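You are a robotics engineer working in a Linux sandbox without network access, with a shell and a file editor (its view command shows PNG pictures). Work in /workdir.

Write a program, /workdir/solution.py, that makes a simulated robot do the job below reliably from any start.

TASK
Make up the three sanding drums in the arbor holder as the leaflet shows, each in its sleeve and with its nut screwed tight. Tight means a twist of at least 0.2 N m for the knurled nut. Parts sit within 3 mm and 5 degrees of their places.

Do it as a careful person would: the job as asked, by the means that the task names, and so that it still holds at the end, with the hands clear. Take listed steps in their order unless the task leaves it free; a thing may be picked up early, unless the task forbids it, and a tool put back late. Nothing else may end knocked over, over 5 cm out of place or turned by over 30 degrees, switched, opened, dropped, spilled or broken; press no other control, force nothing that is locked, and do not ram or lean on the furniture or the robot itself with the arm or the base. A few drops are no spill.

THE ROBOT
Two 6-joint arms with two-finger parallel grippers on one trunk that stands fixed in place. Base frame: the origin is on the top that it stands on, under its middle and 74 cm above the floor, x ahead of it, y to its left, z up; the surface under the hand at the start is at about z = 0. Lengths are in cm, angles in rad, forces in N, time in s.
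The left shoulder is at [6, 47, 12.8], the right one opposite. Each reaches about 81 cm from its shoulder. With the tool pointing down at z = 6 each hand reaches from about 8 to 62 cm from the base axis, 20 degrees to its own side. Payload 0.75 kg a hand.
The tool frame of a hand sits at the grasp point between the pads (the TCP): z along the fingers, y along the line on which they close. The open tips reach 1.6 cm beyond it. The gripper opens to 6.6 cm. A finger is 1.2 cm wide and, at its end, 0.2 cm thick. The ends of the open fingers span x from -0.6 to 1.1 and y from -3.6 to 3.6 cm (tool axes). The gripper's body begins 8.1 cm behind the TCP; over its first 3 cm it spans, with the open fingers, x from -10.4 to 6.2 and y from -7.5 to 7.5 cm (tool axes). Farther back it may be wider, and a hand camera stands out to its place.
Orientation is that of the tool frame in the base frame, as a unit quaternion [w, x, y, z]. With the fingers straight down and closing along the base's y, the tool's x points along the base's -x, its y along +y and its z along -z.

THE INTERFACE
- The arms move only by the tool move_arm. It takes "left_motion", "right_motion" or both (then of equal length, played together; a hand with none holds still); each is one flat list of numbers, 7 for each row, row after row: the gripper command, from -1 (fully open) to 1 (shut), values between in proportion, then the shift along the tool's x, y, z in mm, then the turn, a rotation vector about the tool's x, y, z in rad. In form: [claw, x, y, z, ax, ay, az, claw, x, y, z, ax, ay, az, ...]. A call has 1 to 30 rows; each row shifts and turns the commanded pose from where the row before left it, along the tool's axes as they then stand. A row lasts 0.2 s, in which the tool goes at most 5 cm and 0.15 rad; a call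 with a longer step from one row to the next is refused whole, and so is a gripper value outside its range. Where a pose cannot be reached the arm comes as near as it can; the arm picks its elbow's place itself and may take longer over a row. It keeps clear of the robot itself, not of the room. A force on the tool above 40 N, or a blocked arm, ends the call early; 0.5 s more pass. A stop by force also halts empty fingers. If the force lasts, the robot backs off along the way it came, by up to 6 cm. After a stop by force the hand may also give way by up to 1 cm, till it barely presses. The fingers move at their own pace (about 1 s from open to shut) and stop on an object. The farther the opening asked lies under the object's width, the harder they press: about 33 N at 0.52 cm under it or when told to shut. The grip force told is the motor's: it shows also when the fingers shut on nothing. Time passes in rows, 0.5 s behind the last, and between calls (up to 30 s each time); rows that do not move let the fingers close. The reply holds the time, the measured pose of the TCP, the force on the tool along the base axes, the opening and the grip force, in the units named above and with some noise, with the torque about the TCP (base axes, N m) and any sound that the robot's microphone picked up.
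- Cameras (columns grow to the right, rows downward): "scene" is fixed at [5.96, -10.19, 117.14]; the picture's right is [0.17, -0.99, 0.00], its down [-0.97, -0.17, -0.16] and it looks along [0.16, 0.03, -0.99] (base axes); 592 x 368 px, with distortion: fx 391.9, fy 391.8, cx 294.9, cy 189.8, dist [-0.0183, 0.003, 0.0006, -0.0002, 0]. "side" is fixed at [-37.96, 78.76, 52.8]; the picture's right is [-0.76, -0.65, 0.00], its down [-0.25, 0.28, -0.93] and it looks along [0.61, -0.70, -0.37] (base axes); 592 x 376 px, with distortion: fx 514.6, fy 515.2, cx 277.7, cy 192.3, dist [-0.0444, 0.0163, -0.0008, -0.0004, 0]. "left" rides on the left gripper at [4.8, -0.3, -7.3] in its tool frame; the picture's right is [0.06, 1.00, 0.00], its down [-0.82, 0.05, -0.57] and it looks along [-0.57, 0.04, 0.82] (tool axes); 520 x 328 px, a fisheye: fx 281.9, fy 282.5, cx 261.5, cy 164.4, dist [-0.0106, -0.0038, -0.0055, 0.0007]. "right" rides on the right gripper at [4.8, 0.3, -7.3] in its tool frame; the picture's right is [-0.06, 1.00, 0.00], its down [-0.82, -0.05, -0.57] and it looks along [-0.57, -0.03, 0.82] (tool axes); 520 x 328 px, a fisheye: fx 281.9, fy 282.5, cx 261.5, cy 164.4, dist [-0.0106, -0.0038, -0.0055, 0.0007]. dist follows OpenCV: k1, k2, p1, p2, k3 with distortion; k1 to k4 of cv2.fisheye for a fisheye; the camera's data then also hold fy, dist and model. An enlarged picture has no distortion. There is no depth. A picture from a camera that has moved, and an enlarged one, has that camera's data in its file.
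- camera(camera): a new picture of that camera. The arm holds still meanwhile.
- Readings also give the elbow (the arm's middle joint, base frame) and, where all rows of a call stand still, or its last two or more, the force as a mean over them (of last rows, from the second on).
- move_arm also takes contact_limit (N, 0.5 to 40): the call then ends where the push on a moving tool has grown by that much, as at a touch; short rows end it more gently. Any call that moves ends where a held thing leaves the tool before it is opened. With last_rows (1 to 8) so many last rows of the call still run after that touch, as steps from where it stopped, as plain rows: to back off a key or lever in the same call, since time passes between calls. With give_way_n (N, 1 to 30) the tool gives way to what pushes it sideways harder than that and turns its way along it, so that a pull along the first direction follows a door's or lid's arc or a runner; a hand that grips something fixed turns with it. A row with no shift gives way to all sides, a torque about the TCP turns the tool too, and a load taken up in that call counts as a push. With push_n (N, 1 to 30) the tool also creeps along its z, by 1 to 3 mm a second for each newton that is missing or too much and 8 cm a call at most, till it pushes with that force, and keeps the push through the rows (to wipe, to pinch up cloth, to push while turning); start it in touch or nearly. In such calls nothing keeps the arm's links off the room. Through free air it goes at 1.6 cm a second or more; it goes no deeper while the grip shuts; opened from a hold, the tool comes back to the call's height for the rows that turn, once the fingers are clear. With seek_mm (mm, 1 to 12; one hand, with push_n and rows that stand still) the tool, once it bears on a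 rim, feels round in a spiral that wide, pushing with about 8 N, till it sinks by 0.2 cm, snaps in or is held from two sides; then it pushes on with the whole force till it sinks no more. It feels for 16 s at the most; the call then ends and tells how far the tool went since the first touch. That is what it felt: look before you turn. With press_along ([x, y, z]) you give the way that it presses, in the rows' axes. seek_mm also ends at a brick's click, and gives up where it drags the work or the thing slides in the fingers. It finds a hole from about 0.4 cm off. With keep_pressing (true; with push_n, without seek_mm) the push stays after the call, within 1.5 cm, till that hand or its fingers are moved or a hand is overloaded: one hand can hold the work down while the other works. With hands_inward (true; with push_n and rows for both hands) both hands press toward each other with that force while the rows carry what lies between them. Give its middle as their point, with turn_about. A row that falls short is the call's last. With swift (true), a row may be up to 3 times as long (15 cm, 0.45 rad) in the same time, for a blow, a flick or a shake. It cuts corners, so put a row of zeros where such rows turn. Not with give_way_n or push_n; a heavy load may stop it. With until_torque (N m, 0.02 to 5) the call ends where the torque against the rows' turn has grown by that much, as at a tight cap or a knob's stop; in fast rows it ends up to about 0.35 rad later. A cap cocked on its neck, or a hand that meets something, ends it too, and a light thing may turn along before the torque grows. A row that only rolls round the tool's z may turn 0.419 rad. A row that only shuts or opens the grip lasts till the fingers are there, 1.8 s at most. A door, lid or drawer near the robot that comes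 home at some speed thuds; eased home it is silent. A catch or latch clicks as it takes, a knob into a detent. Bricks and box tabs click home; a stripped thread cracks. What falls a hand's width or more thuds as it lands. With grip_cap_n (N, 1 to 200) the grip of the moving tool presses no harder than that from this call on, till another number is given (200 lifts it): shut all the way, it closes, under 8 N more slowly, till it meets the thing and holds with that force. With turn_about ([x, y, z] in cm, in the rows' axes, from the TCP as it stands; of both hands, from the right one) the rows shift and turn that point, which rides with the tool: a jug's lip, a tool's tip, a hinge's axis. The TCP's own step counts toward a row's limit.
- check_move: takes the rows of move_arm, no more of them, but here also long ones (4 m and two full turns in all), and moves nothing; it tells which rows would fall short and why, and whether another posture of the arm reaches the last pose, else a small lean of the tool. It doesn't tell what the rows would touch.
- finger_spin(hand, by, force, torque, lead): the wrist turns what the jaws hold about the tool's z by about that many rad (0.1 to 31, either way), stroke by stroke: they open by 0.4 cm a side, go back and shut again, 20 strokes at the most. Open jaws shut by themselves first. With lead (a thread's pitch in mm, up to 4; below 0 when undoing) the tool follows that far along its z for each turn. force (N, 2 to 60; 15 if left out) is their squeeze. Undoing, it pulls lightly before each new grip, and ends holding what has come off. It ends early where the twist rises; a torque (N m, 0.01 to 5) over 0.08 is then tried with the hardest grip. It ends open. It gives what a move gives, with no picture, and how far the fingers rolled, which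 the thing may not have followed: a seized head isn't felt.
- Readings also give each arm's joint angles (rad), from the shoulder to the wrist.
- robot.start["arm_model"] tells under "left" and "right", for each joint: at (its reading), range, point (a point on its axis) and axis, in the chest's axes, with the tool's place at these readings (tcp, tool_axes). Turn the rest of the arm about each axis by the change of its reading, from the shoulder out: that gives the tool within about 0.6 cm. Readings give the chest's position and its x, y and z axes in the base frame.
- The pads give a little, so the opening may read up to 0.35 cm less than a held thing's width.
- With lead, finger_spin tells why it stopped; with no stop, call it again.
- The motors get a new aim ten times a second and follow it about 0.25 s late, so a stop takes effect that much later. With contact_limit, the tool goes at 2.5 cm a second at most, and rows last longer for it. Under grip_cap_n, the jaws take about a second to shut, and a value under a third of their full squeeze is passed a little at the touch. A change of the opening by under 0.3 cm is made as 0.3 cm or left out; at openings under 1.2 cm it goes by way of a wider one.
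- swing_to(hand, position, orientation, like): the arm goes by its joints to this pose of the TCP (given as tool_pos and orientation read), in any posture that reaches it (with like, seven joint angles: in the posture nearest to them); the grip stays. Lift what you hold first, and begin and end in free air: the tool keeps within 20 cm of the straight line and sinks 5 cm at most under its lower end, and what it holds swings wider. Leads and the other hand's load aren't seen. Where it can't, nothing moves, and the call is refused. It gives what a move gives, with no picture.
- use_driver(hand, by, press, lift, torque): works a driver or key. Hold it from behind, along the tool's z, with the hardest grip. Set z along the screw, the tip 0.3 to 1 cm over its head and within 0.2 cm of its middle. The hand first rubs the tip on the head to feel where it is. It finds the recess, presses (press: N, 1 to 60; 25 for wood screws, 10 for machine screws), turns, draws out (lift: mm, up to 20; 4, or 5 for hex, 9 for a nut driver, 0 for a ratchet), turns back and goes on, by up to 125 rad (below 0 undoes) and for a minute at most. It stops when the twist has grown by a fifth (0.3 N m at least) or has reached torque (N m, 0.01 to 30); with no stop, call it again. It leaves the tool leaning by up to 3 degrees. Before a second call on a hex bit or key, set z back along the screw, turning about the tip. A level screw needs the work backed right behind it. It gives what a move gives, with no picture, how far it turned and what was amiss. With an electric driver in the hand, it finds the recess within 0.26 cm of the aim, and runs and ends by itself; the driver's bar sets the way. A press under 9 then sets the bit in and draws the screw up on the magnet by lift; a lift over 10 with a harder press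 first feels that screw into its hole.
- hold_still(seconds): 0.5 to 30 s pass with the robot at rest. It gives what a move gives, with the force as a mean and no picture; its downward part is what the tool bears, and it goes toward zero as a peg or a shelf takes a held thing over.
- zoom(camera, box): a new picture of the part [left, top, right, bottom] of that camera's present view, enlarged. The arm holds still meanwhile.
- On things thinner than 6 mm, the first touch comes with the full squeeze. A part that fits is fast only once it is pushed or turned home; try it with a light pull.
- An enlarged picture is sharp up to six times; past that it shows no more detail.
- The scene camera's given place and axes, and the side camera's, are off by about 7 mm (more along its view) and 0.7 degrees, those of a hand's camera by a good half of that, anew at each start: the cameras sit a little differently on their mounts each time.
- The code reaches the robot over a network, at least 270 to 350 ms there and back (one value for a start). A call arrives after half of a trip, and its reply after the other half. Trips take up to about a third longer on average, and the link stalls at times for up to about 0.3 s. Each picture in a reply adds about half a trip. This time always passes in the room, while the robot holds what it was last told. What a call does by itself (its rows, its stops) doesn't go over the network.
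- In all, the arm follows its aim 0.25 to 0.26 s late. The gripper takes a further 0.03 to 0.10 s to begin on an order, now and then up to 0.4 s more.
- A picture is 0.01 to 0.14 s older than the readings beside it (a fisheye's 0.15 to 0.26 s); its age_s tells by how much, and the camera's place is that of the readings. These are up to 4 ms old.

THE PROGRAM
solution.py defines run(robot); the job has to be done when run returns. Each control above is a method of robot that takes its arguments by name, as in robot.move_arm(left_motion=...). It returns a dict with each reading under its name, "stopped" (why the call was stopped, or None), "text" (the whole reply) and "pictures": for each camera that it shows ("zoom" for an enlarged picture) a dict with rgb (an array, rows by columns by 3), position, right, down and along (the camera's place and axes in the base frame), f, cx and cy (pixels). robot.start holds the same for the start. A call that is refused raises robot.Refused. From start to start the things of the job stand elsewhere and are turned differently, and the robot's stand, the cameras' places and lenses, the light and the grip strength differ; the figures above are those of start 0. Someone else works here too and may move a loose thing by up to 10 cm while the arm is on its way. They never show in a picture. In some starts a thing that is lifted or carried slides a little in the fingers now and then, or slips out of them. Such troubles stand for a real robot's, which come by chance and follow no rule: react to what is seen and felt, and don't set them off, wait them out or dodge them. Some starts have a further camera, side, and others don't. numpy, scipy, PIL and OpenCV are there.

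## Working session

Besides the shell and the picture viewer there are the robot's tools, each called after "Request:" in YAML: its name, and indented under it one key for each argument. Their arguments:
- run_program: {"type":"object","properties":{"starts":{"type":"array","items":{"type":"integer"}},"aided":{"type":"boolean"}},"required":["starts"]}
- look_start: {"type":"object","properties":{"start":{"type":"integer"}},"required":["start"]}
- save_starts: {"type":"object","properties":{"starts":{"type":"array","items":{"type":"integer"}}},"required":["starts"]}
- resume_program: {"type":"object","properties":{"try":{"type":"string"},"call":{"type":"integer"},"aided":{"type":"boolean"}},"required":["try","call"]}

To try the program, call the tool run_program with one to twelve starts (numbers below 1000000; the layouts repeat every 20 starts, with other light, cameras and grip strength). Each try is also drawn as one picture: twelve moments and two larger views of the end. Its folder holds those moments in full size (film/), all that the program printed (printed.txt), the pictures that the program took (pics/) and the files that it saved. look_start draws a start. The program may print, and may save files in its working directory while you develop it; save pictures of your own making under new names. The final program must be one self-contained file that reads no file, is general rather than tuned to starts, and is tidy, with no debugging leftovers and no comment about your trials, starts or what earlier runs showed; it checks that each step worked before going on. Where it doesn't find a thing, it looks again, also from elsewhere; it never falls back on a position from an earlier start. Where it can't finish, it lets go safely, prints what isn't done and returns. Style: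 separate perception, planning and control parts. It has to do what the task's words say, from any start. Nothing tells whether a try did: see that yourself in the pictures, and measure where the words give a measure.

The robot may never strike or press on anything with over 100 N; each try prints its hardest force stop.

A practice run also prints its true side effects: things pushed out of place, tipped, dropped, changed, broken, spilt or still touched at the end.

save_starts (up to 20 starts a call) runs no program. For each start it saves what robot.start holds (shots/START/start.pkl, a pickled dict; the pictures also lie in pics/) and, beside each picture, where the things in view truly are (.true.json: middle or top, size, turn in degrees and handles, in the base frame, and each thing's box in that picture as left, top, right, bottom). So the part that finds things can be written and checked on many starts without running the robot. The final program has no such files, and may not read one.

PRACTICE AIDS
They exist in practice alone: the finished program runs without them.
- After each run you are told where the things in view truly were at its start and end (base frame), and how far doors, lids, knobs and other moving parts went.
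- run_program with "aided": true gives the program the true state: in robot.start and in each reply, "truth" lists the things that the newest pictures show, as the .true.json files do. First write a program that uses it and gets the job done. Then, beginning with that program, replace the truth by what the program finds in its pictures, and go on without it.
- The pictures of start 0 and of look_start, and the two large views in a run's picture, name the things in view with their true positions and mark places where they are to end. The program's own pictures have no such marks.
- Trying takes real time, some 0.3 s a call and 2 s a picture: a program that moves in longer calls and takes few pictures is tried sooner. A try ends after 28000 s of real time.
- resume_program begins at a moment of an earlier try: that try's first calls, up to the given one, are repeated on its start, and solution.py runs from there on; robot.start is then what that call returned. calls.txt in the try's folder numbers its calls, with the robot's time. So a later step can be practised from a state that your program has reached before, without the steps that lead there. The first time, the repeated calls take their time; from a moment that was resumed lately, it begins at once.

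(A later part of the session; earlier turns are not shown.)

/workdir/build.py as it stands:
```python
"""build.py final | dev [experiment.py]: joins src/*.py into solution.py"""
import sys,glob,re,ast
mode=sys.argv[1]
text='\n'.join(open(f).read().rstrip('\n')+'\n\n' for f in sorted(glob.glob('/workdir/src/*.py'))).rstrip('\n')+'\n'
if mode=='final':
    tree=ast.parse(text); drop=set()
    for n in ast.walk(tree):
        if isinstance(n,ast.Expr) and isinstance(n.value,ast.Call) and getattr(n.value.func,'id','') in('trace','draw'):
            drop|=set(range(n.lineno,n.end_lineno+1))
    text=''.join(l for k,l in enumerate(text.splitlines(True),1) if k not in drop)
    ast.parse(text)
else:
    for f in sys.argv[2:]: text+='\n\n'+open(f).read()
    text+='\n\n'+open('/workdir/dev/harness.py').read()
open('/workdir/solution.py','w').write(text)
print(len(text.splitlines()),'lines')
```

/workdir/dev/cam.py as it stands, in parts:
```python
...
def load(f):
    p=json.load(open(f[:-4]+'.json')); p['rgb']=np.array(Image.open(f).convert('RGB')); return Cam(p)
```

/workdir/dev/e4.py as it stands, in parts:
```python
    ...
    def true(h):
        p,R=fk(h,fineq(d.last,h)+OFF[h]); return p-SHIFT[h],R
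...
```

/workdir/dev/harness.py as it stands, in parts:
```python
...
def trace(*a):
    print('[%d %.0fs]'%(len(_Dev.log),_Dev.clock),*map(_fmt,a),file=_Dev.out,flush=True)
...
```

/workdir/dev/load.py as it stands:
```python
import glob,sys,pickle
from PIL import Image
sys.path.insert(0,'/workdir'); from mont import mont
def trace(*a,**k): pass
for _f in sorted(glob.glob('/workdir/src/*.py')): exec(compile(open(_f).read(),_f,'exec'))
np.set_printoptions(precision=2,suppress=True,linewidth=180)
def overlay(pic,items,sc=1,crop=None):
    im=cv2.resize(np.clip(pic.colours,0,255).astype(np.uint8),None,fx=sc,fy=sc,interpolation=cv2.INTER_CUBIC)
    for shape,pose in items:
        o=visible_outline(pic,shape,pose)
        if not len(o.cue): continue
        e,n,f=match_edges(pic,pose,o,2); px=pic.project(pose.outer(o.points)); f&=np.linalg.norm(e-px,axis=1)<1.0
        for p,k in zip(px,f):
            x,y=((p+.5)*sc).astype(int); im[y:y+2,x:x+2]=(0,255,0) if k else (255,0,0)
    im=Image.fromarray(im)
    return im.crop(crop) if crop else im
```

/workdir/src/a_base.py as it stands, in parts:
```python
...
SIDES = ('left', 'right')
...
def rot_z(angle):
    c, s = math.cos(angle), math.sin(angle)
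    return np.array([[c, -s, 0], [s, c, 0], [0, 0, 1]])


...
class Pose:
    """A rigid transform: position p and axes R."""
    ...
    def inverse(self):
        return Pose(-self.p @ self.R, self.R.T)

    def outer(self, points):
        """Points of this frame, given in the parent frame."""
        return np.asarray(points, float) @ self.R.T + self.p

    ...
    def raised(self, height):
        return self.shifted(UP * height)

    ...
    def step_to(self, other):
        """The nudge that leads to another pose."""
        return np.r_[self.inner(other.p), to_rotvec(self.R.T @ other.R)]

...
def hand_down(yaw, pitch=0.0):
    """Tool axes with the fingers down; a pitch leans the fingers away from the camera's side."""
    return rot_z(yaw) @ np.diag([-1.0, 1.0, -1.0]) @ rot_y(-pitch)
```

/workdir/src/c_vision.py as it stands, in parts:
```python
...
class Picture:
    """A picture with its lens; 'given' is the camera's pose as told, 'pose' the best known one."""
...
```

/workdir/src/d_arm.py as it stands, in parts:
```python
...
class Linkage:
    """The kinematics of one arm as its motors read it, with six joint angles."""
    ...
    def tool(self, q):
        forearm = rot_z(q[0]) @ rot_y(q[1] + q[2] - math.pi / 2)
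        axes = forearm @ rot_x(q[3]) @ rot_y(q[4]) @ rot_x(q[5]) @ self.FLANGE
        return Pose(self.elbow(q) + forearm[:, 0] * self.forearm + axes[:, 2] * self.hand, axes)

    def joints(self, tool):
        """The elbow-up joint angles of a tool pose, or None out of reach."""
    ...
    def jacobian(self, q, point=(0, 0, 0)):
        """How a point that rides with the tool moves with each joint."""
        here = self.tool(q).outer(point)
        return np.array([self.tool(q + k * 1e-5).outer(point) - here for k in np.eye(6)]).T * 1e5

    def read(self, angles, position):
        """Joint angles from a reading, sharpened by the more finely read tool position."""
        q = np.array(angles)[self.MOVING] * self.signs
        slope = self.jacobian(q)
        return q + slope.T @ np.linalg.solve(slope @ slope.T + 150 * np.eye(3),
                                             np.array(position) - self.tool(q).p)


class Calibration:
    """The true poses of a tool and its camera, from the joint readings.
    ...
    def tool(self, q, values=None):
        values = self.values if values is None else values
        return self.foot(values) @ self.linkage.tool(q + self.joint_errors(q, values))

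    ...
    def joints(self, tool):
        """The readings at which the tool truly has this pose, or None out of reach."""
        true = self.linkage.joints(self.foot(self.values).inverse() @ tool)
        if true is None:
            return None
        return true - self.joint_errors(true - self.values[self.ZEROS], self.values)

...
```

```bash
cd /workdir && cut -c1-260 runs/009_start0/out.txt | head -50; cut -c1-260 runs/009_start20/out.txt | head -30
```

```text
[1 2s] left 38 q [-1.25  0.07  1.61  0.    1.46  0.  ] arrive [-3.24  1.08  2.99]
[6 8s]  A [-1.14  0.99  1.11] [0.36 0.53 0.51] [1.24 0.44 0.12] [1.42 0.32 0.47] [ 1.71 -0.18  0.6 ]
[11 13s]    steps [ 2.29 -1.66  0.69] [ 1.41 -2.03  0.19] [ 0.38 -0.98 -1.01] [-0.11 -1.04 -0.48] [ 0.57  0.   -0.61]
[17 29s]  B [-1.07  2.71  2.2 ] [ 0.38 -1.67 -1.69] [-0.15  0.29 -0.85] [-0.04  0.69  0.49] [-0.33  0.23  2.08] [0.21 0.5  2.27]
[21 41s]    deep [ 0.37 -0.02  2.12] [-1.66  0.47  1.8 ] [0.3  0.81 2.1 ] [-0.79  1.58  1.98] off [-2.21 -9.57 -1.7  -1.71 -1.47 -3.75]
[25 53s]    creep [-1.13  1.37  1.67] [-1.48  1.11  1.26] [-1.72  1.02  0.41] [-2.    0.9   0.12]
[26 54s] left 50 q [-1.25  0.52  0.94  0.    1.68  0.  ] arrive [-6.04  1.77  2.91]
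[31 60s]  A [-0.49  1.47  1.  ] [0.2  1.19 0.86] [ 1.21 -0.06  0.31] [ 3.63 -0.99  0.03] [ 2.58 -2.66 -0.79]
[36 65s]    steps [ 1.11 -2.26 -3.79] [ 0.07 -1.15 -5.39] [ 0.5  -0.69 -3.59] [ 0.45 -0.56 -1.61] [-0.25 -0.44 -0.91]
[42 81s]  B [-1.46  2.9   0.09] [ 0.19 -1.02 -1.19] [ 1.03 -0.22 -1.4 ] [ 0.37  0.2  -3.63] [ 0.12  0.69 -2.62] [-0.48  0.74 -3.1 ]
[46 93s]    deep [-0.61  1.87 -1.8 ] [ 0.14  0.98 -2.11] [-1.15  0.01 -3.59] [ 0.27  1.11 -2.19] off [ -1.96 -17.3    3.82  -2.46  -4.92  -6.81]
[50 105s]    creep [ 0.06  0.99 -2.51] [-0.11  0.8  -2.6 ] [-0.15  0.71 -2.7 ] [-0.07  0.59 -2.5 ]
[51 106s] left 55.500 q [-1.25  0.83  0.53  0.    1.78  0.  ] arrive [-1.3   1.01  6.7 ]
[56 111s]  A [2.41 0.92 0.59] [-0.43  1.02 -4.21] [-1.46  0.49 -0.11] [0.22 0.55 2.78] [  1.37  -0.31 -10.69]
[61 116s]    steps [ 0.79  0.18 -6.59] [ 0.56  0.05 -3.19] [-0.15  0.2  -0.42] [0.24 0.11 0.31] [-0.32 -0.91 -0.39]
[67 133s]  B [ -1.77   2.47 -16.06] [ 1.06 -1.53  1.69] [-1.25  1.56 -1.11] [-0.28 -1.13  1.39] [-0.44 -1.07  0.1 ] [ 0.21 -2.42  2.  ]
[71 146s]    deep [-0.74 -0.67 -0.31] [ 0.99 -1.73  8.6 ] [0.56 0.48 0.88] [ 0.64 -0.51  1.01] off [ -2.69 -35.84  -3.74  -3.95  -1.54  -6.83]
[75 157s]    creep [ 0.44 -0.66  1.11] [ 0.33 -0.73  1.39] [ 0.3  -0.82  1.72] [ 0.27 -0.88  1.98]
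[76 159s] left 60 q [-1.25  0.58  0.91 -0.    1.2   0.  ] arrive [ 1.19 -0.11 -6.53]
[81 164s]  A [ 0.54 -1.08 -2.82] [-0.76 -1.22 -3.68] [-1.3  -1.52  0.9 ] [ 1.04 -1.32  2.08] [ 0.71  0.19 -0.35]
[86 169s]    steps [-0.09  0.98  0.19] [-0.06  1.17  2.22] [-0.04  1.26  0.2 ] [-0.02  1.53  1.7 ] [0.64 1.78 1.75]
[92 185s]  B [-1.27  2.94 -5.42] [ 0.63 -1.8   4.62] [-0.74  1.19 -1.97] [-0.29  0.72 -3.75] [ 0.51 -0.92 -0.77] [-0.27  1.04 -3.44]
[96 198s]    deep [ 0.07  0.48 -2.83] [ 0.81 -0.02 -3.36] [-0.03  0.15 -3.83] [ 0.9  -1.43 -1.26] off [ -4.7  -15.44   4.     2.95 -10.36 -10.8 ]
[100 209s]    creep [ 0.58 -1.37 -2.99] [ 0.33 -1.3  -3.41] [ 0.02 -1.18 -3.74] [-0.12 -1.14 -3.9 ]
[100 209s] REFUSED move_arm row 1 steps farther than a row can; nothing moved
[101 209s] Traceback (most recent call last):
  File "solution.py", line 709, in run
    try: _run(_Logged(robot))
         ~~~~^^^^^^^^^^^^^^^^
  File "solution.py", line 669, in run
    go([L.joints(Pose((28,sg*55,24),hand_down(0)))])
    ~~^^^^^^^^^^^^^^^^^^^^^^^^^^^^^^^^^^^^^^^^^^^^^^
  File "solution.py", line 640, in go
    for k in range(0,len(rows),30): take(robot.move_arm(**{side+'_motion':np.ravel(rows[k:k+30]).tolist()}))
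                                         ~~~~~~~~~~~~~~^^^^^^^^^^^^^^^^^^^^^^^^^^^^^^^^^^^^^^^^^^^^^^^^^^^^
  File "solution.py", line 697, in call
    try: r=getattr(s._r,name)(**kw)
           ~~~~~~~~~~~~~~~~~~^^^^^^
           ~~~~~~~~~~~~^^
Refused: row 1 steps farther than a row can; nothing moved

[101 209s] END real 110.514 cpu 0.686
[1 2s] STOPPED swing_to stopped (right hand): the force on the tool passed its limit at 40 N (the readings are from after the stop) (hand on the other arm); the commanded pose is now the measured one
[1 2s] left 38 q [-1.25  0.07  1.61  0.    1.46 -0.  ] arrive [-33.58  86.43 -14.77]
[6 8s]  A [-35.55  17.91  -3.56] [-26.57  -5.99  -4.06] [-11.04  -6.53  -4.39] [-3.2  -5.73 -2.59] [ 0.91 -1.88 -1.3 ]
[11 14s]    steps [1.69 0.05 0.81] [2.32 0.26 2.3 ] [5.05 0.29 3.31] [4.78 0.78 1.93] [2.89 0.81 2.54]
[17 31s]  B [-33.77  93.45 -17.32] [-49.85 -11.82   4.56] [ -3.13 -20.65 -12.47] [8.66 3.66 3.5 ] [8.88 4.02 3.21] [8.46 2.46 3.02]
[21 44s]    deep [9.26 4.04 4.72] [9.12 3.45 5.01] [10.26  2.19  6.8 ] [10.41  1.39  7.19] off [-199.38  269.67 -421.28   39.35  207.33 -407.  ]
[25 55s]    creep [10.04  0.73  6.6 ] [9.72 0.82 6.21] [9.35 0.82 5.9 ] [9.14 0.88 5.61]
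[26 56s] left 50 q [-1.25  0.52  0.94  0.    1.68  0.  ] arrive [-82.26  36.86  -5.98]
[27 58s] STOPPED move_arm stopped in row 2 (left hand): the force on the tool passed its limit at 43 N (the readings are from after the stop) (hand on the other arm); the commanded pose is now the measured one
[31 62s]  A [-63.06  41.4   -4.31] [-55.34  30.17  -6.5 ] [-56.79 -28.83 -29.11] [-66.93  -0.93 -45.17] [-97.55   3.28 -46.08]
[36 69s]    steps [-140.21    8.33  -65.59] [-218.92   17.66  -98.58] [-358.63   35.85 -159.57] [-368.62   36.3  -162.24] [-369.18   37.12 -160.67]
[36 69s] REFUSED move_arm row 1 steps farther than a row can; nothing moved
[37 69s] Traceback (most recent call last):
  File "solution.py", line 709, in run
    try: _run(_Logged(robot))
         ~~~~^^^^^^^^^^^^^^^^
  File "solution.py", line 662, in run
    stroke(off,0); o.append(err())
    ~~~~~~^^^^^^^
  File "solution.py", line 659, in stroke
    go([top+np.array([sg*.03,-.02,-.02,.02,.02,.03])*k for k in (1,1,.5,0,0)]+[L.joints(T.raised(1.0-(1.0+depth)*k/n))+off for k in range(1,n+1)])
    ~~^^^^^^^^^^^^^^^^^^^^^^^^^^^^^^^^^^^^^^^^^^^^^^^^^^^^^^^^^^^^^^^^^^^^^^^^^^^^^^^^^^^^^^^^^^^^^^^^^^^^^^^^^^^^^^^^^^^^^^^^^^^^^^^^^^^^^^^^^^^^
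  File "solution.py", line 640, in go
    for k in range(0,len(rows),30): take(robot.move_arm(**{side+'_motion':np.ravel(rows[k:k+30]).tolist()}))
                                         ~~~~~~~~~~~~~~^^^^^^^^^^^^^^^^^^^^^^^^^^^^^^^^^^^^^^^^^^^^^^^^^^^^
  File "solution.py", line 697, in call
    try: r=getattr(s._r,name)(**kw)
           ~~~~~~~~~~~~~~~~~~^^^^^^
```

View /workdir/runs/009_start20/film.png

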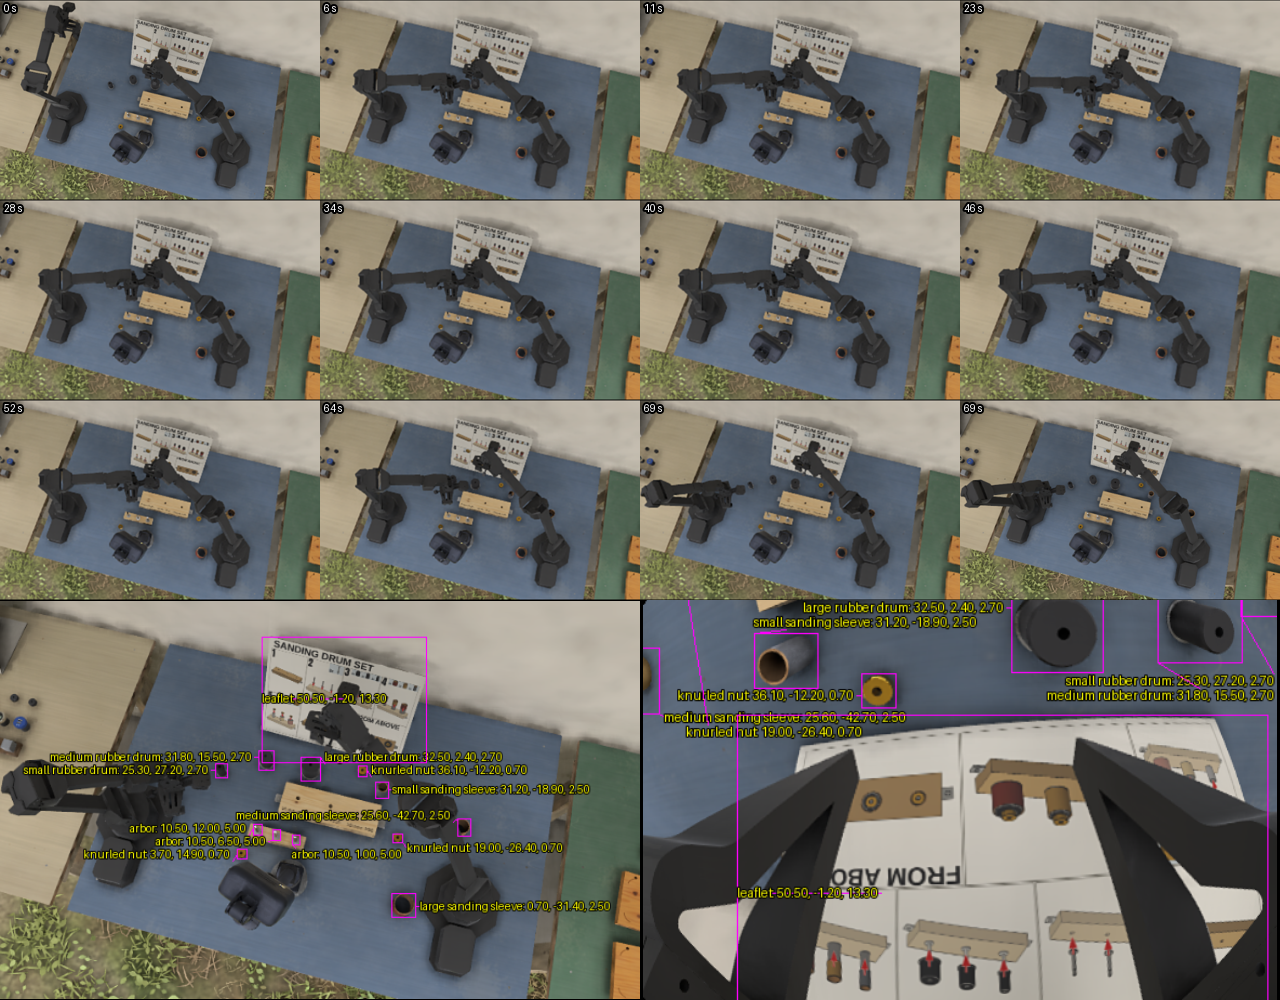

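```bash
cd /workdir/dev && python3 -c "
from load import *
for f in [f'../shots/{s}/start.pkl' for s in range(20)]+['../runs/009_start20/log.pkl']:
    st=pickle.load(open(f,'rb')); st=st[0] if isinstance(st,tuple) else st
    o=[]
    for h in SIDES:
        L=Linkage(st,h); q=L.read(st[h+'_joint angles'],st[h+'_tool_pos']); T=L.tool(q)
        o+=[T.p.round(0),round(math.degrees(math.pi-T.tilt)),round(math.degrees(T.yaw)),L.shoulder.round(1)]
    p=st['pictures']['scene']; print(f[9:16],*o,p['position'].round(0),p['f'],p['rgb'].shape[:2],st['pictures']['left']['f'],st['pictures']['left']['rgb'].shape[:2])
import json
for s in range(20):
  for f in glob.glob(f'../shots/{s}/pics/*.true.json'):
    l=[t for t in json.load(open(f))['things'] if t['name']=='leaflet']
    if l: print(s,{k:v for k,v in l[0].items() if k not in('box','name')}); break
"
```

```text
0/start [38. 45. 24.] 1 0 [ 6.  47.  12.8] [ 39. -47.  20.] 1 1 [  6.  -47.   12.8] [  6. -10. 117.] 391.9 (368, 592) 281.9 (328, 520)
1/start [29. 31. 35.] 1 0 [ 6.  47.  12.8] [29. -2. 22.] 1 1 [  6.  -47.   12.8] [ 32.  13. 102.] 382.6 (368, 592) 281.9 (328, 520)
2/start [32. 14. 22.] 1 0 [ 6.  47.  12.8] [ 32. -14.  22.] 1 0 [  6.  -47.   12.8] [-11.  11.  94.] 407.3 (368, 592) 281.9 (328, 520)
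3/start [44. 38. 22.] 1 0 [ 6.  47.  12.8] [29. -0. 22.] 1 0 [  6.  -47.   12.8] [  0.  34. 102.] 494.4 (368, 592) 281.9 (328, 520)
4/start [30. 19. 30.] 1 0 [ 6.  47.  12.8] [34. -7. 22.] 1 1 [  6.  -47.   12.8] [ -2.  21. 133.] 494.4 (368, 592) 281.9 (328, 520)
5/start [33. 47. 25.] 1 0 [ 6.  47.  12.8] [ 39. -47.  20.] 1 0 [  6.  -47.   12.8] [ -5. -21. 113.] 480.2 (368, 592) 281.9 (328, 520)
6/start [28. 22. 30.] 1 0 [ 6.  47.  12.8] [35. -4. 22.] 1 1 [  6.  -47.   12.8] [-23.   1. 130.] 494.4 (368, 592) 281.9 (328, 520)
7/start [32. 14. 22.] 1 0 [ 6.  47.  12.8] [28. -7. 25.] 1 1 [  6.  -47.   12.8] [ 14.   2. 143.] 494.4 (368, 592) 281.9 (328, 520)
8/start [38. 25. 22.] 1 0 [ 6.  47.  12.8] [35. -4. 22.] 1 1 [  6.  -47.   12.8] [-11.   2. 107.] 494.4 (368, 592) 281.9 (328, 520)
9/start [34. 37. 33.] 1 0 [ 6.  47.  12.8] [29. -0. 22.] 1 1 [  6.  -47.   12.8] [ -4.  11. 137.] 494.4 (368, 592) 281.9 (328, 520)
10/star [33. 14. 25.] 1 0 [ 6.  47.  12.8] [ 33. -14.  26.] 1 0 [  6.  -47.   12.8] [ -8.   1. 100.] 437.8 (368, 592) 281.9 (328, 520)
11/star [35. 23. 22.] 1 0 [ 6.  47.  12.8] [34. -7. 25.] 1 1 [  6.  -47.   12.8] [  0.   8. 101.] 411.1 (368, 592) 281.9 (328, 520)
12/star [31. 16. 27.] 1 0 [ 6.  47.  12.8] [ 33. -12.  22.] 1 1 [  6.  -47.   12.8] [-10.  -1. 101.] 494.4 (368, 592) 281.9 (328, 520)
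13/star [32. 15. 22.] 1 0 [ 6.  47.  12.8] [ 32. -14.  22.] 1 0 [  6.  -47.   12.8] [ 15.  -5. 100.] 381.1 (368, 592) 281.9 (328, 520)
14/star [27. 32. 33.] 1 0 [ 6.  47.  12.8] [ 39. -47.  20.] 1 0 [  6.  -47.   12.8] [ -5. -19. 104.] 479.0 (368, 592) 281.9 (328, 520)
15/star [33. 13. 22.] 1 0 [ 6.  47.  12.8] [ 32. -14.  22.] 1 0 [  6.  -47.   12.8] [ 27. -14. 140.] 489.8 (368, 592) 281.9 (328, 520)
16/star [40. 27. 22.] 1 0 [ 6.  47.  12.8] [ 33. -13.  22.] 1 1 [  6.  -47.   12.8] [  9.   4. 103.] 377.8 (368, 592) 281.9 (328, 520)
17/star [33. 13. 22.] 1 0 [ 6.  47.  12.8] [28. -7. 26.] 1 1 [  6.  -47.   12.8] [-20. -31. 132.] 494.4 (368, 592) 281.9 (328, 520)
18/star [37. 26. 25.] 1 0 [ 6.  47.  12.8] [28. -8. 26.] 1 0 [  6.  -47.   12.8] [ -3.   2. 104.] 442.0 (368, 592) 281.9 (328, 520)
19/star [36. 21. 22.] 1 0 [ 6.  47.  12.8] [ 33. -12.  22.] 1 0 [  6.  -47.   12.8] [ 31.  -3. 110.] 417.1 (368, 592) 281.9 (328, 520)
09_star [37. 48. 28.] 1 0 [ 6.  47.  12.8] [29. -1. 22.] 1 1 [  6.  -47.   12.8] [-21. -11. 148.] 494.4 (368, 592) 281.9 (328, 520)
1 {'centre': [65.9, -0.8, 13.3], 'size': [42.0, 19.3, 26.5], 'yaw': -91.0, 'tilt': 0, 'foot_top_z': [0.0, 26.5]}
2 {'centre': [54.5, -10.5, 13.3], 'size': [42.0, 19.3, 26.5], 'yaw': -90.0, 'tilt': 0, 'foot_top_z': [0.0, 26.5]}
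3 {'centre': [49.7, -5.7, 13.3], 'size': [42.0, 19.3, 26.5], 'yaw': -95.0, 'tilt': 0, 'foot_top_z': [0.0, 26.5]}
4 {'centre': [64.1, 3.0, 13.3], 'size': [42.0, 19.3, 26.5], 'yaw': -92.0, 'tilt': 0, 'foot_top_z': [0.0, 26.5]}
6 {'centre': [51.8, 2.1, 13.3], 'size': [42.0, 19.3, 26.5], 'yaw': -89.0, 'tilt': 0, 'foot_top_z': [0.0, 26.5]}
7 {'centre': [53.4, -16.7, 13.3], 'size': [42.0, 19.3, 26.5], 'yaw': -83.0, 'tilt': 0, 'foot_top_z': [0.0, 26.5]}
8 {'centre': [64.7, 2.6, 13.3], 'size': [42.0, 19.3, 26.5], 'yaw': -93.0, 'tilt': 0, 'foot_top_z': [0.0, 26.5]}
9 {'centre': [60.4, 7.2, 13.3], 'size': [42.0, 19.3, 26.5], 'yaw': -87.0, 'tilt': 0, 'foot_top_z': [0.0, 26.5]}
10 {'centre': [55.8, -6.1, 13.3], 'size': [42.0, 19.3, 26.5], 'yaw': -90.0, 'tilt': 0, 'foot_top_z': [0.0, 26.5]}
11 {'centre': [64.2, -3.5, 13.3], 'size': [42.0, 19.3, 26.5], 'yaw': -89.0, 'tilt': 0, 'foot_top_z': [0.0, 26.5]}
12 {'centre': [54.8, -4.4, 13.3], 'size': [42.0, 19.3, 26.5], 'yaw': -92.0, 'tilt': 0, 'foot_top_z': [0.0, 26.5]}
13 {'centre': [65.1, 0.0, 13.3], 'size': [42.0, 19.3, 26.5], 'yaw': -87.0, 'tilt': 0, 'foot_top_z': [0.0, 26.5]}
15 {'centre': [53.2, -3.6, 13.3], 'size': [42.0, 19.3, 26.5], 'yaw': -88.0, 'tilt': 0, 'foot_top_z': [0.0, 26.5]}
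16 {'centre': [59.9, -1.8, 13.3], 'size': [42.0, 19.3, 26.5], 'yaw': -95.0, 'tilt': 0, 'foot_top_z': [0.0, 26.5]}
17 {'centre': [64.6, -2.3, 13.3], 'size': [42.0, 19.3, 26.5], 'yaw': -91.0, 'tilt': 0, 'foot_top_z': [0.0, 26.5]}
18 {'centre': [65.1, 4.7, 13.3], 'size': [42.0, 19.3, 26.5], 'yaw': -91.0, 'tilt': 0, 'foot_top_z': [0.0, 26.5]}
19 {'centre': [60.7, 4.4, 13.3], 'size': [42.0, 19.3, 26.5], 'yaw': -96.0, 'tilt': 0, 'foot_top_z': [0.0, 26.5]}
```

```bash
cd /workdir && cat > src/g_hand.py <<'E'
# ======================================================================================
# Control: one arm
# ======================================================================================

class Hand:
    """Drives one arm.  'q' holds its joints as read, 'aim' as commanded."""

    DROOP = np.array([0, 0.013, 0.008, 0, 0, 0])

    def __init__(self, robot, side):
        self.robot, self.side = robot, side
        self.outward = 1 if side == 'left' else -1
        self.linkage = Linkage(robot.start, side)
        self.lens = Picture(robot.start['pictures'][side])
        self.note(robot.start)
        mount = self.linkage.tool(self.q).inverse() @ self.lens.given
        self.calibration = Calibration(self.linkage, mount)
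        self.aim, self.adrift, self.claw = self.q - self.DROOP, True, -1.0

    def note(self, reply):
        self.angles = reply[f'{self.side}_joint angles']
        self.q = self.linkage.read(self.angles, reply[f'{self.side}_tool_pos'])
        self.force = np.array(reply[f'{self.side}_contact_force'])
        self.gap = reply[f'{self.side}_finger_gap']
        self.stopped = reply['stopped']

    @property
    def pose(self):
        return self.calibration.tool(self.q)

    def rows_to(self, start, end, pace):
        """Rows along the straight way between two sets of joint angles."""
        count = 1
        while True:
            poses = [self.linkage.tool(start + (end - start) * k / count) for k in range(count + 1)]
            steps = np.array([a.step_to(b) for a, b in zip(poses, poses[1:])])
            excess = max(np.linalg.norm(steps[:, :3], axis=1).max() / pace,
                         np.linalg.norm(steps[:, 3:], axis=1).max() / 0.13)
            if excess <= 1:
                return [[self.claw, *(step[:3] * 10), *step[3:]] for step in steps]
            count = max(count + 1, int(count * excess))

    def send(self, rows, **options):
        """Plays rows; False if they were stopped."""
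        for first in range(0, len(rows), 30):
            motion = {f'{self.side}_motion': np.ravel(rows[first:first + 30]).tolist()}
            self.note(self.robot.move_arm(**motion, **options))
            if self.stopped:
                self.aim, self.adrift = self.q - self.DROOP, True
                return False
        return True

    def drive(self, aims, pace=3.5, **options):
        """Commands the joints through the aims, at a pace in cm per row."""
        rows = []
        for aim in aims:
            rows += self.rows_to(self.aim, aim, pace)
            self.aim = aim
        return self.send(rows, **options)

    def anchor(self):
        """Makes sure, in free air, that the robot's commanded pose is the one kept here."""
        tool = self.linkage.tool(self.aim)
        quaternion = np.roll(Rotation.from_matrix(tool.R).as_quat(), 1)
        try:
            self.note(self.robot.swing_to(hand=self.side, position=tool.p.tolist(),
                                          orientation=quaternion.tolist(), like=list(self.angles)))
            self.adrift = bool(self.stopped)
        except self.robot.Refused:
            self.adrift = True

    def folded(self, bearing):
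        """The joints with the hand drawn in, fingers down, at a bearing from the shoulder."""
        place = self.linkage.shoulder + rot_z(bearing) @ (27, 0, 12)
        return self.linkage.joints(Pose(place, hand_down(bearing)))

    def park(self):
        self.drive([self.folded(self.q[0]) - self.DROOP, self.folded(0.55 * self.outward) - self.DROOP])
        self.anchor()
E
cat > dev/x2.py <<'E'
def run(robot):
  hands=[Hand(robot,s) for s in SIDES]
  for h in hands: h.park()
  for h in hands:
    L=h.linkage; sg=h.outward; tip=np.array([0,0,4.])
    for r,pitch,z in ((38,0,17),(50,0,17),(55.5,0,14),(58,.4,17)):
        a=-sg*1.15; T=Pose(np.array([6+r*math.cos(a),sg*47+r*math.sin(a),z]),hand_down(a,pitch)); rot=rot_z(a)
        q0=L.joints(T)
        def err(): return (L.tool(h.q).outer(tip)-T.outer(tip))@rot*10
        if r==38: h.drive([h.folded(a)])
        h.drive([L.joints(T.raised(2))-h.DROOP]); h.drive([q0-h.DROOP],1); trace(h.side,r,'q',q0,'arrive',err())
        o=[]
        for i in range(2): h.drive([h.aim+.7*(q0-h.q)]); o.append(err())
        trace(' coarse',*o); o=[]
        for i in range(10):
            J=L.jacobian(h.q,tip)[:2,3:5]; d=np.linalg.solve(J,(T.outer(tip)-L.tool(h.q).outer(tip))[:2])
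            h.drive([h.aim+np.r_[0,0,0,.6*d,0]]); o.append(err())
        trace(' fine',*o); o=[]; qs=[]; J=L.jacobian(h.q,tip); e0=err(); qa=h.q
        for i in range(8):
            h.drive([h.aim+np.array([0,.2/r,0,0,0,0])]); o.append(err()); qs.append(((h.q-qa)*1000).round(0))
        trace(' q2 only',*o); trace('    dq',*qs)
    h.park()
E
python3 build.py dev dev/x2.py
```

```text
771 lines
```

Request:
run_program:
  starts: [1,4]
  aided: true

```text
start 1: the program ran to its end; ended at 224 s after 186 calls; force stops 0; side effects: none; picture: runs/010_start1/film.png
truly, at the start (base frame, cm): arbor middle [25.5, 17.0, 5.0], turned -90.0 degrees; small rubber drum middle [54.9, 28.6, 2.7], turned -80.0 degrees; small sanding sleeve middle [11.8, -21.3, 2.5], turned 37.0 degrees; arbor middle [25.5, 11.5, 5.0], turned -73.0 degrees; medium rubber drum middle [40.4, 26.4, 2.7], turned 144.0 degrees; medium sanding sleeve middle [51.0, -4.6, 2.5], turned -12.0 degrees; arbor middle [25.5, 6.0, 5.0], turned -56.0 degrees; large rubber drum middle [11.5, 10.8, 2.7], turned 90.0 degrees; large sanding sleeve middle [24.3, -7.1, 2.5], turned -40.0 degrees; knurled nut middle [34.1, 25.0, 0.7], turned 107.0 degrees; knurled nut middle [32.0, -18.9, 0.7], turned -166.0 degrees; knurled nut middle [25.9, -24.4, 0.7], turned 162.0 degrees; leaflet middle [65.9, -0.8, 13.3], turned -91.0 degrees
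truly, at the end (base frame, cm): arbor middle [25.5, 17.0, 5.0], turned -90.0 degrees; small rubber drum middle [54.9, 28.6, 2.7], turned -80.0 degrees; small sanding sleeve middle [11.8, -21.3, 2.5], turned 37.0 degrees; arbor middle [25.5, 11.5, 5.0], turned -73.0 degrees; medium rubber drum middle [40.4, 26.4, 2.7], turned 144.0 degrees; medium sanding sleeve middle [51.0, -4.6, 2.5], turned -12.0 degrees; arbor middle [25.5, 6.0, 5.0], turned -56.0 degrees; large rubber drum middle [11.5, 10.8, 2.7], turned 90.0 degrees; large sanding sleeve middle [24.3, -7.1, 2.5], turned -40.0 degrees; knurled nut middle [34.1, 25.0, 0.7], turned 107.0 degrees; knurled nut middle [32.0, -18.9, 0.7], turned -166.0 degrees; knurled nut middle [25.9, -24.4, 0.7], turned 162.0 degrees; locker door middle [32.0, -91.2, 3.7], turned -93.0 degrees; locker door middle [13.0, -91.2, 3.7], turned -88.0 degrees

start 4: the program ran to its end; ended at 222 s after 186 calls; force stops 0; side effects: none; picture: runs/010_start4/film.png
truly, at the start (base frame, cm): arbor middle [25.5, 22.0, 5.0], turned -90.0 degrees; small rubber drum middle [23.8, 36.7, 2.7], turned -50.0 degrees; small sanding sleeve middle [48.9, -4.1, 2.5], turned -2.0 degrees; arbor middle [25.5, 16.5, 5.0], turned -73.0 degrees; medium rubber drum middle [46.7, 4.2, 2.7], turned -170.0 degrees; medium sanding sleeve middle [44.2, -25.9, 2.5], turned -111.0 degrees; arbor middle [25.5, 11.0, 5.0], turned -56.0 degrees; large rubber drum middle [38.7, 33.3, 2.7], turned 20.0 degrees; large sanding sleeve middle [35.6, -27.7, 2.5], turned 173.0 degrees; knurled nut middle [29.2, -27.7, 0.7], turned -163.0 degrees; knurled nut middle [23.1, 3.3, 0.7], turned 97.0 degrees; knurled nut middle [18.7, -13.0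, 0.7], turned -55.0 degrees; leaflet middle [64.1, 3.0, 13.3], turned -92.0 degrees
truly, at the end (base frame, cm): arbor middle [25.5, 22.0, 5.0], turned -90.0 degrees; small rubber drum middle [23.8, 36.7, 2.7], turned -50.0 degrees; small sanding sleeve middle [48.9, -4.1, 2.5], turned -2.0 degrees; arbor middle [25.5, 16.5, 5.0], turned -73.0 degrees; medium rubber drum middle [46.7, 4.2, 2.7], turned -170.0 degrees; medium sanding sleeve middle [44.2, -25.9, 2.5], turned -111.0 degrees; arbor middle [25.5, 11.0, 5.0], turned -56.0 degrees; large rubber drum middle [38.7, 33.3, 2.7], turned 20.0 degrees; large sanding sleeve middle [35.6, -27.7, 2.5], turned 173.0 degrees; knurled nut middle [29.2, -27.7, 0.7], turned -163.0 degrees; knurled nut middle [23.1, 3.3, 0.7], turned 97.0 degrees; knurled nut middle [18.7, -13.0, 0.7], turned -55.0 degrees; locker door middle [32.0, -86.2, 3.7], turned -93.0 degrees; locker door middle [13.0, -86.2, 3.7], turned -88.0 degrees
```

```bash
cd /workdir && cut -c1-260 runs/010_start1/out.txt | sed 's/  */ /g' | head -50; cut -c1-260 runs/010_start4/out.txt | sed 's/  */ /g' | grep -v dq | head -40
```

```text
[7 18s] left 38 q [-1.15 0.08 1.66 0. 1.4 -0. ] arrive [ 1.68 -0.88 5.81]
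[9 20s] coarse [ 1.22 -0.8 1.6 ] [ 0.71 -0.18 -0.6 ]
[19 30s] fine [ 0.5 -0.1 -0.88] [-0.71 0.03 -2.09] [-1.01 0.15 -2.38] [-1.06 0.28 -2.98] [-0.48 0.29 -3.49] [-1.06 0.1 -4.49] [-0.71 -0.9 -5.49] [-0.85 -0.64 -5.49] [ 0.13 0.1 -5.71] [ 0.04 0.14 -5.71]
[27 39s] q2 only [ 0.04 0.14 -5.71] [-0.99 0.51 -7.51] [-0.31 0.75 -8.4 ] [ 0.54 1.22 -9.5 ] [ -1.11 1.22 -12.95] [ -1.33 0.79 -15.64] [ -0.38 0.66 -16.65] [ -0.33 0.78 -17.86]
[27 39s] dq [0. 0. 0. 0. 0. 0.] [-0. 5. -0. 2. 5. -1.] [ 0. 7. -0. 2. 2. -1.] [-0. 9. 1. 5. -3. -1.] [-0. 18. 1. 5. 3. -1.] [-0. 25. 1. 3. 3. -1.] [-0. 29. -0. 3. 1. -1.] [ 0. 32. 0. 2. -0. -1.]
[29 42s] left 50 q [-1.15 0.52 1.02 0. 1.61 -0. ] arrive [ 0.35 -1.61 1.48]
[31 44s] coarse [ 0.42 -1.52 -0.09] [ 0.19 -0.71 -0.3 ]
[41 54s] fine [-0.23 -0.22 -0.9 ] [-0.23 -0.18 -1.22] [-0.43 -0.19 -1.41] [-0.66 0.07 -2.21] [-0.74 0.65 -2.3 ] [-1.14 0.47 -2.4 ] [ 0.17 0.51 -2.4 ] [ 0.39 0.56 -2.5 ] [ 0.3 -0.58 -2.5 ] [-0.1 -0.55 -2.5 ]
[49 63s] q2 only [-1.17 -0.5 -2.77] [-1.46 -0.24 -4.19] [-0.65 -0.56 -5.29] [ 0.51 -0.35 -5.6 ] [-0.77 0.19 -9.29] [ 0.12 0.31 -9.71] [ -0.95 -0.06 -14.39] [ -0.69 0.04 -15.7 ]
[49 63s] dq [ 0. 1. -1. 0. 5. 0.] [ 1. 4. -1. 0. 7. 0.] [-0. 6. -1. -0. 3. 0.] [ 0. 7. -1. 0. -2. 0.] [ 0. 14. -1. 2. 3. 0.] [ 0. 15. -1. 3. 0. 0.] [ 0. 25. -2. 2. 4. 0.] [ 0. 27. -1. 2. 3. 0.]
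[51 65s] left 55.500 q [-1.15 0.81 0.59 0. 1.74 -0. ] arrive [ -0.48 0.46 -11.8 ]
[53 68s] coarse [-0.15 0.54 -3.11] [-1.3 0.54 -3.21]
[63 78s] fine [-1.47 0.58 -2.91] [ 0.06 0.5 -1.68] [-0.13 0.49 -1.49] [ 0.27 -0.46 -1.1 ] [ 0.07 -0.58 -0.89] [ 0.15 -0.71 -0.6 ] [ 0.31 -0.93 2.98] [ 0.5 -0.88 3.2 ] [1.06 0.94 2.31] [0.5 0.96 1.59]
[71 87s] q2 only [-0.84 0.74 1.88] [0.4 0.61 1.98] [-1.68 0.53 1.17] [-0.71 0.57 1.89] [ 0.79 0.63 -0.69] [-1.74 0.36 -3.31] [-1.3 0.12 -2.49] [-1.31 0.3 -6.79]
[71 87s] dq [ 0. -0. -1. -1. 6. 0.] [-0. -0. -1. -1. 1. 0.] [-0. -1. 3. -1. 7. 0.] [-0. -0. -1. -1. 6. 0.] [-0. 1. 6. -1. -6. 0.] [-1. 0. 16. -1. -4. 0.] [-1. 1. 12. -1. -2. -2.] [-1. 11. 8. -1. -0. -2.]
[73 90s] left 58 q [-1.15 0.53 1.06 0. 1.16 -0. ] arrive [ -0.13 -0.11 -12.16]
[75 92s] coarse [ 0.44 -0.1 -3.23] [ 0.53 0.18 -1.27]
[85 102s] fine [ 0.23 0.38 -1.39] [ 0.08 0.33 -1.36] [-0.08 0.28 -1.28] [-0.4 0.44 -1.2 ] [-1.16 0.12 -1.34] [-1.28 -0.5 -1.35] [-0.09 -0.5 -0.57] [ 0.32 -0.53 -0.24] [ 0.68 -0.43 0.09] [ 0.64 -0.3 0.18]
[93 110s] q2 only [-0.36 -0.43 -2.74] [-0.11 -0.21 -2.53] [-2. 0.59 -3.36] [-1.54 0.5 -2.93] [-0.97 0.22 -2.69] [-1.93 0.28 -3.25] [-2.27 0.18 -3.38] [-1.61 0.26 -5.28]
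[93 110s] dq [-0. -1. 10. -0. -6. 0.] [-1. -2. 11. 2. -8. 0.] [-0. -1. 11. 5. 1. 0.] [-1. -2. 11. 7. -1. 0.] [-1. -2. 11. 5. -4. 0.] [-1. -2. 12. 5. -0. 0.] [-1. -2. 12. 5. 1. 0.] [-1. 2. 12. 5. -2. -2.]
[98 124s] right 38 q [1.15 0.08 1.66 0. 1.4 0. ] arrive [ 0.51 -2.65 5.73]
[100 126s] coarse [ 0.73 -2.2 0.98] [-0.64 1.2 -0.78]
[110 136s] fine [-0.82 1.25 -1.15] [-0.97 1.12 -2.29] [ 0.12 0.81 -2.68] [ 0.11 0.81 -2.78] [-0.15 -1.15 -2.69] [-0.15 -0.71 -2.78] [ 0.86 -0.17 -2.87] [-0.23 0.04 -2.97] [-1.06 0.31 -2.97] [-1.13 0.4 -3.39]
[118 145s] q2 only [ 0.13 0.35 -3.39] [ 0.2 0.39 -4.1 ] [-0.91 0.49 -8.57] [-0.3 0.51 -8.72] [ 0.18 0.7 -10.79] [ -0.28 0.62 -13.06] [ -1.03 0.5 -16.96] [ -0.25 1.18 -18.04]
[118 145s] dq [-0. 0. -1. -0. -5. 0.] [-0. 2. -0. -0. -5. 0.] [ 0. 13. 1. 0. -3. 0.] [ 0. 13. 1. 0. -5. 0.] [ 1. 19. 0. 0. -6. 0.] [ 0. 25. 1. 0. -5. 0.] [ 0. 35. 1. 0. -3. 0.] [ 2. 38. 1. 0. -6. 2.]
[120 148s] right 50 q [1.15 0.52 1.02 0. 1.6 0. ] arrive [ 0.83 3.45 -0.27]
[122 150s] coarse [ 0.63 0.22 -3.28] [-0.94 0.06 -4.68]
[132 161s] fine [-1.19 -0.06 -4.59] [ 0.85 0.09 -5.5 ] [ 0.57 0.18 -6.21] [-0.51 -0.04 -6.57] [-0.63 -0.12 -6.48] [-0.57 -0.2 -6.29] [-0.77 -0.28 -6.09] [-1.65 -0.39 -5.76] [ 0.07 0.78 -5.07] [ 0.26 0.84 -4.87]
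[140 169s] q2 only [ 1.11 0.38 -4.69] [ 1.6 -0.56 -5.27] [ 1.42 -0.51 -5.39] [ 0.41 -0.08 -5.48] [ 0.16 -0.55 -5.67] [ 0.58 -0.44 -7.19] [ -0.1 -0.65 -10.69] [ 0.54 -0.72 -10.78]
[140 169s] dq [ 0. -1. 1. -2. -4. 0.] [-0. -0. 2. -5. -7. 0.] [-0. -1. 3. -5. -8. -2.] [-1. -0. 3. -2. -3. -2.] [-1. -0. 3. -3. -3. -2.] [-1. 3. 3. -3. -4. -2.] [-0. 10. 2. -5. -1. -2.] [-1. 11. 2. -5. -4. -2.]
[142 172s] right 55.500 q [1.15 0.81 0.59 0. 1.73 0. ] arrive [ -1.91 -0.8 -12.49]
[144 174s] coarse [-1.84 -1.14 -3.6 ] [ 0.08 -1.06 -1.6 ]
[154 184s] fine [-0.34 -0.8 0.99] [0.18 0.32 2.49] [0.27 0.36 2.73] [0.13 0.54 2.03] [-0.41 0.78 2.92] [-0.25 0.82 3.23] [ 1.12 -1.07 0.34] [ 1.19 -0.5 1.7 ] [-0.58 -0.34 7.71] [-0.3 -0.26 7.71]
[162 193s] q2 only [ 0.68 -0.3 6.23] [ 1.13 -0.37 2.21] [-0.93 0.23 2.51] [-0.6 0.35 1.79] [-0.17 0.81 0.31] [ 1.22 0.97 -2.01] [ 0.5 0.43 -2.42] [-0.67 0.72 -5.08]
[162 193s] dq [-0. 1. 4. -0. -7. 0.] [ -0. 2. 15. -0. -18. 2.] [ 0. 0. 17. 2. -11. 0.] [ 0. 3. 14. 2. -10. 0.] [ 0. 9. 8. 4. -8. 0.] [ 0. 12. 10. 5. -16. 0.] [ -0. 12. 12. 4. -14. 2.] [ 1. 23. -0. 2. -1. 2.]
[164 196s] right 58 q [ 1.15 0.53 1.06 -0. 1.16 0. ] arrive [ -0.07 1.05 -11.53]
[166 198s] coarse [-0.41 0.63 -5.9 ] [ 0.03 1.93 -0.53]
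[176 208s] fine [0.91 1.2 0.42] [-0.15 -0.04 -0.68] [-0.67 -0.28 -0.42] [-0.77 -0.32 -0.18] [-1.54 -0.52 -0.34] [-0.4 -0.72 0.34] [-0.35 -0.81 0.54] [0.17 0.86 1.12] [0.28 0.93 1.43] [ 0.17 -0.67 1.71]
[184 217s] q2 only [ 1.02 -0.68 0.88] [ 0.65 -0.71 0.35] [-0.64 -0.64 -0.99] [-0.67 -0.55 -0.9 ] [ 0.39 -0.59 -0.62] [-1.38 -1.02 -0.69] [-0.88 -1.11 -1.58] [ 1.22 -1.19 -0.73]
[184 217s] dq [ 1. -0. 4. -2. -8. 0.] [ 1. -0. 6. -2. -8. 0.] [ 0. -0. 9. 0. -5. 0.] [ 0. -1. 9. 0. -5. 0.] [ 0. -0. 9. 0. -10. 0.] [-1. 0. 5. -0. 2. 0.] [-0. 3. 4. -2. 1. 0.] [-0. 3. 4. -2. -9. 0.]
[186 224s] END real 126.139 cpu 0.767
[7 18s] left 38 q [-1.15 0.08 1.66 0. 1.4 0. ] arrive [1.84 2.46 5.15]
[9 20s] coarse [0.62 1.26 0.79] [-1.18 -0.09 -0.48]
[19 30s] fine [-1.29 -0.51 -0.6 ] [ 0.01 -0.68 -0.93] [ 0.08 -0.68 -1.13] [-0.07 -0.72 -1.32] [-0.1 -0.81 -1.32] [ 0.09 0.69 -1.4 ] [-0.04 0.7 -1.52] [-0.04 0.48 -1.62] [-0.1 0.39 -1.71] [-0.61 -0.15 -1.81]
[27 39s] q2 only [-0.76 -0.23 -1.89] [-0.12 -1.25 -5.11] [-0.24 -1.51 -5.51] [ 0.29 -0.61 -7.19] [ -1.25 -0.95 -11.17] [ -1.01 -1.26 -11.61] [ -0.46 -1.15 -12.32] [ -0.7 -1.14 -16.04]
[29 42s] left 50 q [-1.15 0.52 1.02 0. 1.61 -0. ] arrive [ 1.08 -3.2 4.22]
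[31 44s] coarse [ 0.7 -0.82 -0.87] [-0.93 -0.07 -3.98]
[41 54s] fine [-1.03 -0.03 -4.18] [-0.99 0.05 -4.18] [-1.71 -0.1 -4.22] [ 1.65 0.28 -4.22] [ 0.34 0.01 -4.32] [ 0.28 0.14 -4.42] [ 0.28 0.14 -4.42] [ 0.21 0.27 -4.37] [ 0.1 0.33 -4.48] [ 0. 0.37 -4.58]
[49 63s] q2 only [-0.23 0.32 -4.67] [-0.25 0.8 -5.49] [-2.21 0.44 -7.71] [-0.73 0.44 -7.91] [ -1.13 0.3 -10.07] [ -0.15 0.29 -10.22] [ -2.62 0.18 -15.7 ] [ -1.28 0.4 -16.18]
[51 66s] left 55.500 q [-1.15 0.81 0.59 0. 1.74 -0. ] arrive [ -1.35 0.78 -12.67]
[53 68s] coarse [-0.57 0.87 -4.41] [-0.15 0.23 -2.51]
[63 78s] fine [-0.18 0.14 -2.18] [-1.15 0.19 -1.92] [-1.11 0.1 -0.4 ] [-0.29 -0.35 0.61] [-0.21 -0.48 0.9 ] [ 2.12 0.71 -0.1 ] [ 1.27 0.51 -0.09] [-1.46 0.15 2.69] [ 0.36 -0.4 -0.27] [ 0.37 -0.4 -0.08]
[71 86s] q2 only [ 0.39 -0.53 0.1 ] [-0.54 -0.96 -0.81] [-1. -1.11 -0.61] [-1.61 -0.43 -0.71] [-1.18 -0.37 -0.5 ] [ 0.04 -0.5 -2.32] [-0.34 -0.6 -2.37] [-0.04 -0.41 -3.48]
[73 89s] left 58 q [-1.15 0.53 1.06 -0. 1.16 -0. ] arrive [ -0.42 -0.47 -10.86]
[75 91s] coarse [ 0.07 -0.35 -3.67] [-0.48 0.27 -3.72]
[85 102s] fine [-0.58 0.27 -3.51] [ 0.64 -0.38 -2.33] [ 0.41 -0.48 -1.77] [-0.02 -0.41 -2.17] [-0.1 -0.37 -2.07] [-2.26 1.25 -2.33] [-1.36 0.45 -2.05] [ 1.55 0.55 -0.15] [ 1.3 0.5 -0.12] [-1.6 0. -1.23]
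[93 110s] q2 only [-1.44 -0.04 -0.92] [-0.37 -0.26 -1.15] [-1.04 -0.5 -1.4 ] [-0.26 -0.47 -1.55] [-2.41 -0.54 -2.3 ] [-1.71 -0.57 -2.04] [-2.02 -0.47 -5.88] [-1.56 -0.46 -5.75]
[98 123s] right 38 q [ 1.15 0.08 1.66 0. 1.4 -0. ] arrive [ 0.48 -1.71 5.23]
[100 125s] coarse [ 0.6 -0.45 1.53] [0.64 0.15 0.63]
[110 136s] fine [0.5 0.2 0.38] [-0.66 -0.06 -0.82] [-1.18 0.3 -0.94] [-1.21 0.58 -2.11] [-1.11 -0.04 -2.2 ] [-0.53 -0.1 -2.93] [ 2.13 0.02 -3.11] [ 0.41 -0.18 -3.11] [ 0.32 -0. -3.21] [ 0.32 -0. -3.21]
[118 144s] q2 only [-0.26 0.1 -3.55] [ 0.77 0.13 -4. ] [-0.27 0.33 -7.65] [-0.05 0.35 -9.07] [ -1.37 0.34 -12.08] [ -1.33 0.54 -13.88] [ -0.56 0.59 -16.15] [ -0.71 0.34 -16.76]
[120 147s] right 50 q [ 1.15 0.52 1.02 0. 1.61 -0. ] arrive [0.84 1.58 3.69]
[122 149s] coarse [0.16 1.38 0.9 ] [-0.24 0.64 -2.39]
[132 160s] fine [-0.69 0.35 -3.99] [-1.29 0.28 -4.07] [-1.63 0.25 -4.1 ] [-1.69 0.25 -3.89] [ 1.47 -0.23 -4.18] [ 1.53 -0.41 -4.67] [-0.93 -1.15 -4.99] [-1.07 -1.19 -4.96] [-0.96 0.39 -4.62] [ 0.99 0.49 -4.81]
[140 168s] q2 only [ 1.96 0.02 -4.72] [ 1.67 -0.39 -4.81] [ 0.45 -0.58 -8.88] [ 1.08 -0.56 -8.87] [ 2.22 -0.74 -10.4 ] [ 0.87 -0.7 -13.09] [ 2.31 -0.83 -13.2 ] [ 1.55 -1.07 -16.21]
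[142 171s] right 55.500 q [ 1.15 0.81 0.59 0. 1.74 -0. ] arrive [ -0.85 0.17 -12.07]
[144 173s] coarse [-1.53 -0.97 -5.01] [ 0.16 -0.07 0.18]
[154 183s] fine [-0.03 -0.11 0.28] [-0.59 -0.01 0.52] [-0.65 -0.05 0.8 ] [-0.49 -0.01 1.11] [-0.43 0.08 4. ] [-0.4 0.12 4.31] [-0.3 0.16 4.5 ] [ 2.22 -0.54 3.89] [-1.09 -0.55 2.68] [0.91 0.21 2.78]
[162 192s] q2 only [2.25 0.21 2.72] [1.14 0.55 2.91] [1.15 0.46 1.21] [-0.02 0.28 -2.99] [-0.08 0.37 -2.91] [-1.1 0.76 -1.59] [-0.44 0.64 -2.29] [ 0.99 1.24 -4.12]
[164 195s] right 58 q [1.15 0.53 1.06 0. 1.16 0. ] arrive [-0.38 0.57 -9.22]
[166 197s] coarse [-0.55 -0.36 -4.36] [-0.79 0.35 -3.24]
[176 207s] fine [-0.77 0.58 -2.7 ] [ 0.22 -0.5 -1.44] [-0.29 0.69 -1.28] [-0.27 0.69 -1.08] [ 0.03 0.09 -0.76] [-0.07 0.05 -0.53] [-0.13 0.01 -0.34] [-0.03 0.05 -0.13] [-0.02 0.05 -0.03] [ 0.01 0.09 -0.08]
[184 216s] q2 only [ 0.28 -0.01 0.23] [ 0.38 -0.01 0.24] [-0.44 0.02 -0.02] [0.22 0.04 0.33] [-1.39 -0.61 -0.19] [-0.76 -0.68 -0.48] [ 0.91 -0.99 -0.36] [-0.15 -0.97 -4.46]
[186 222s] END real 127.065 cpu 0.841
```

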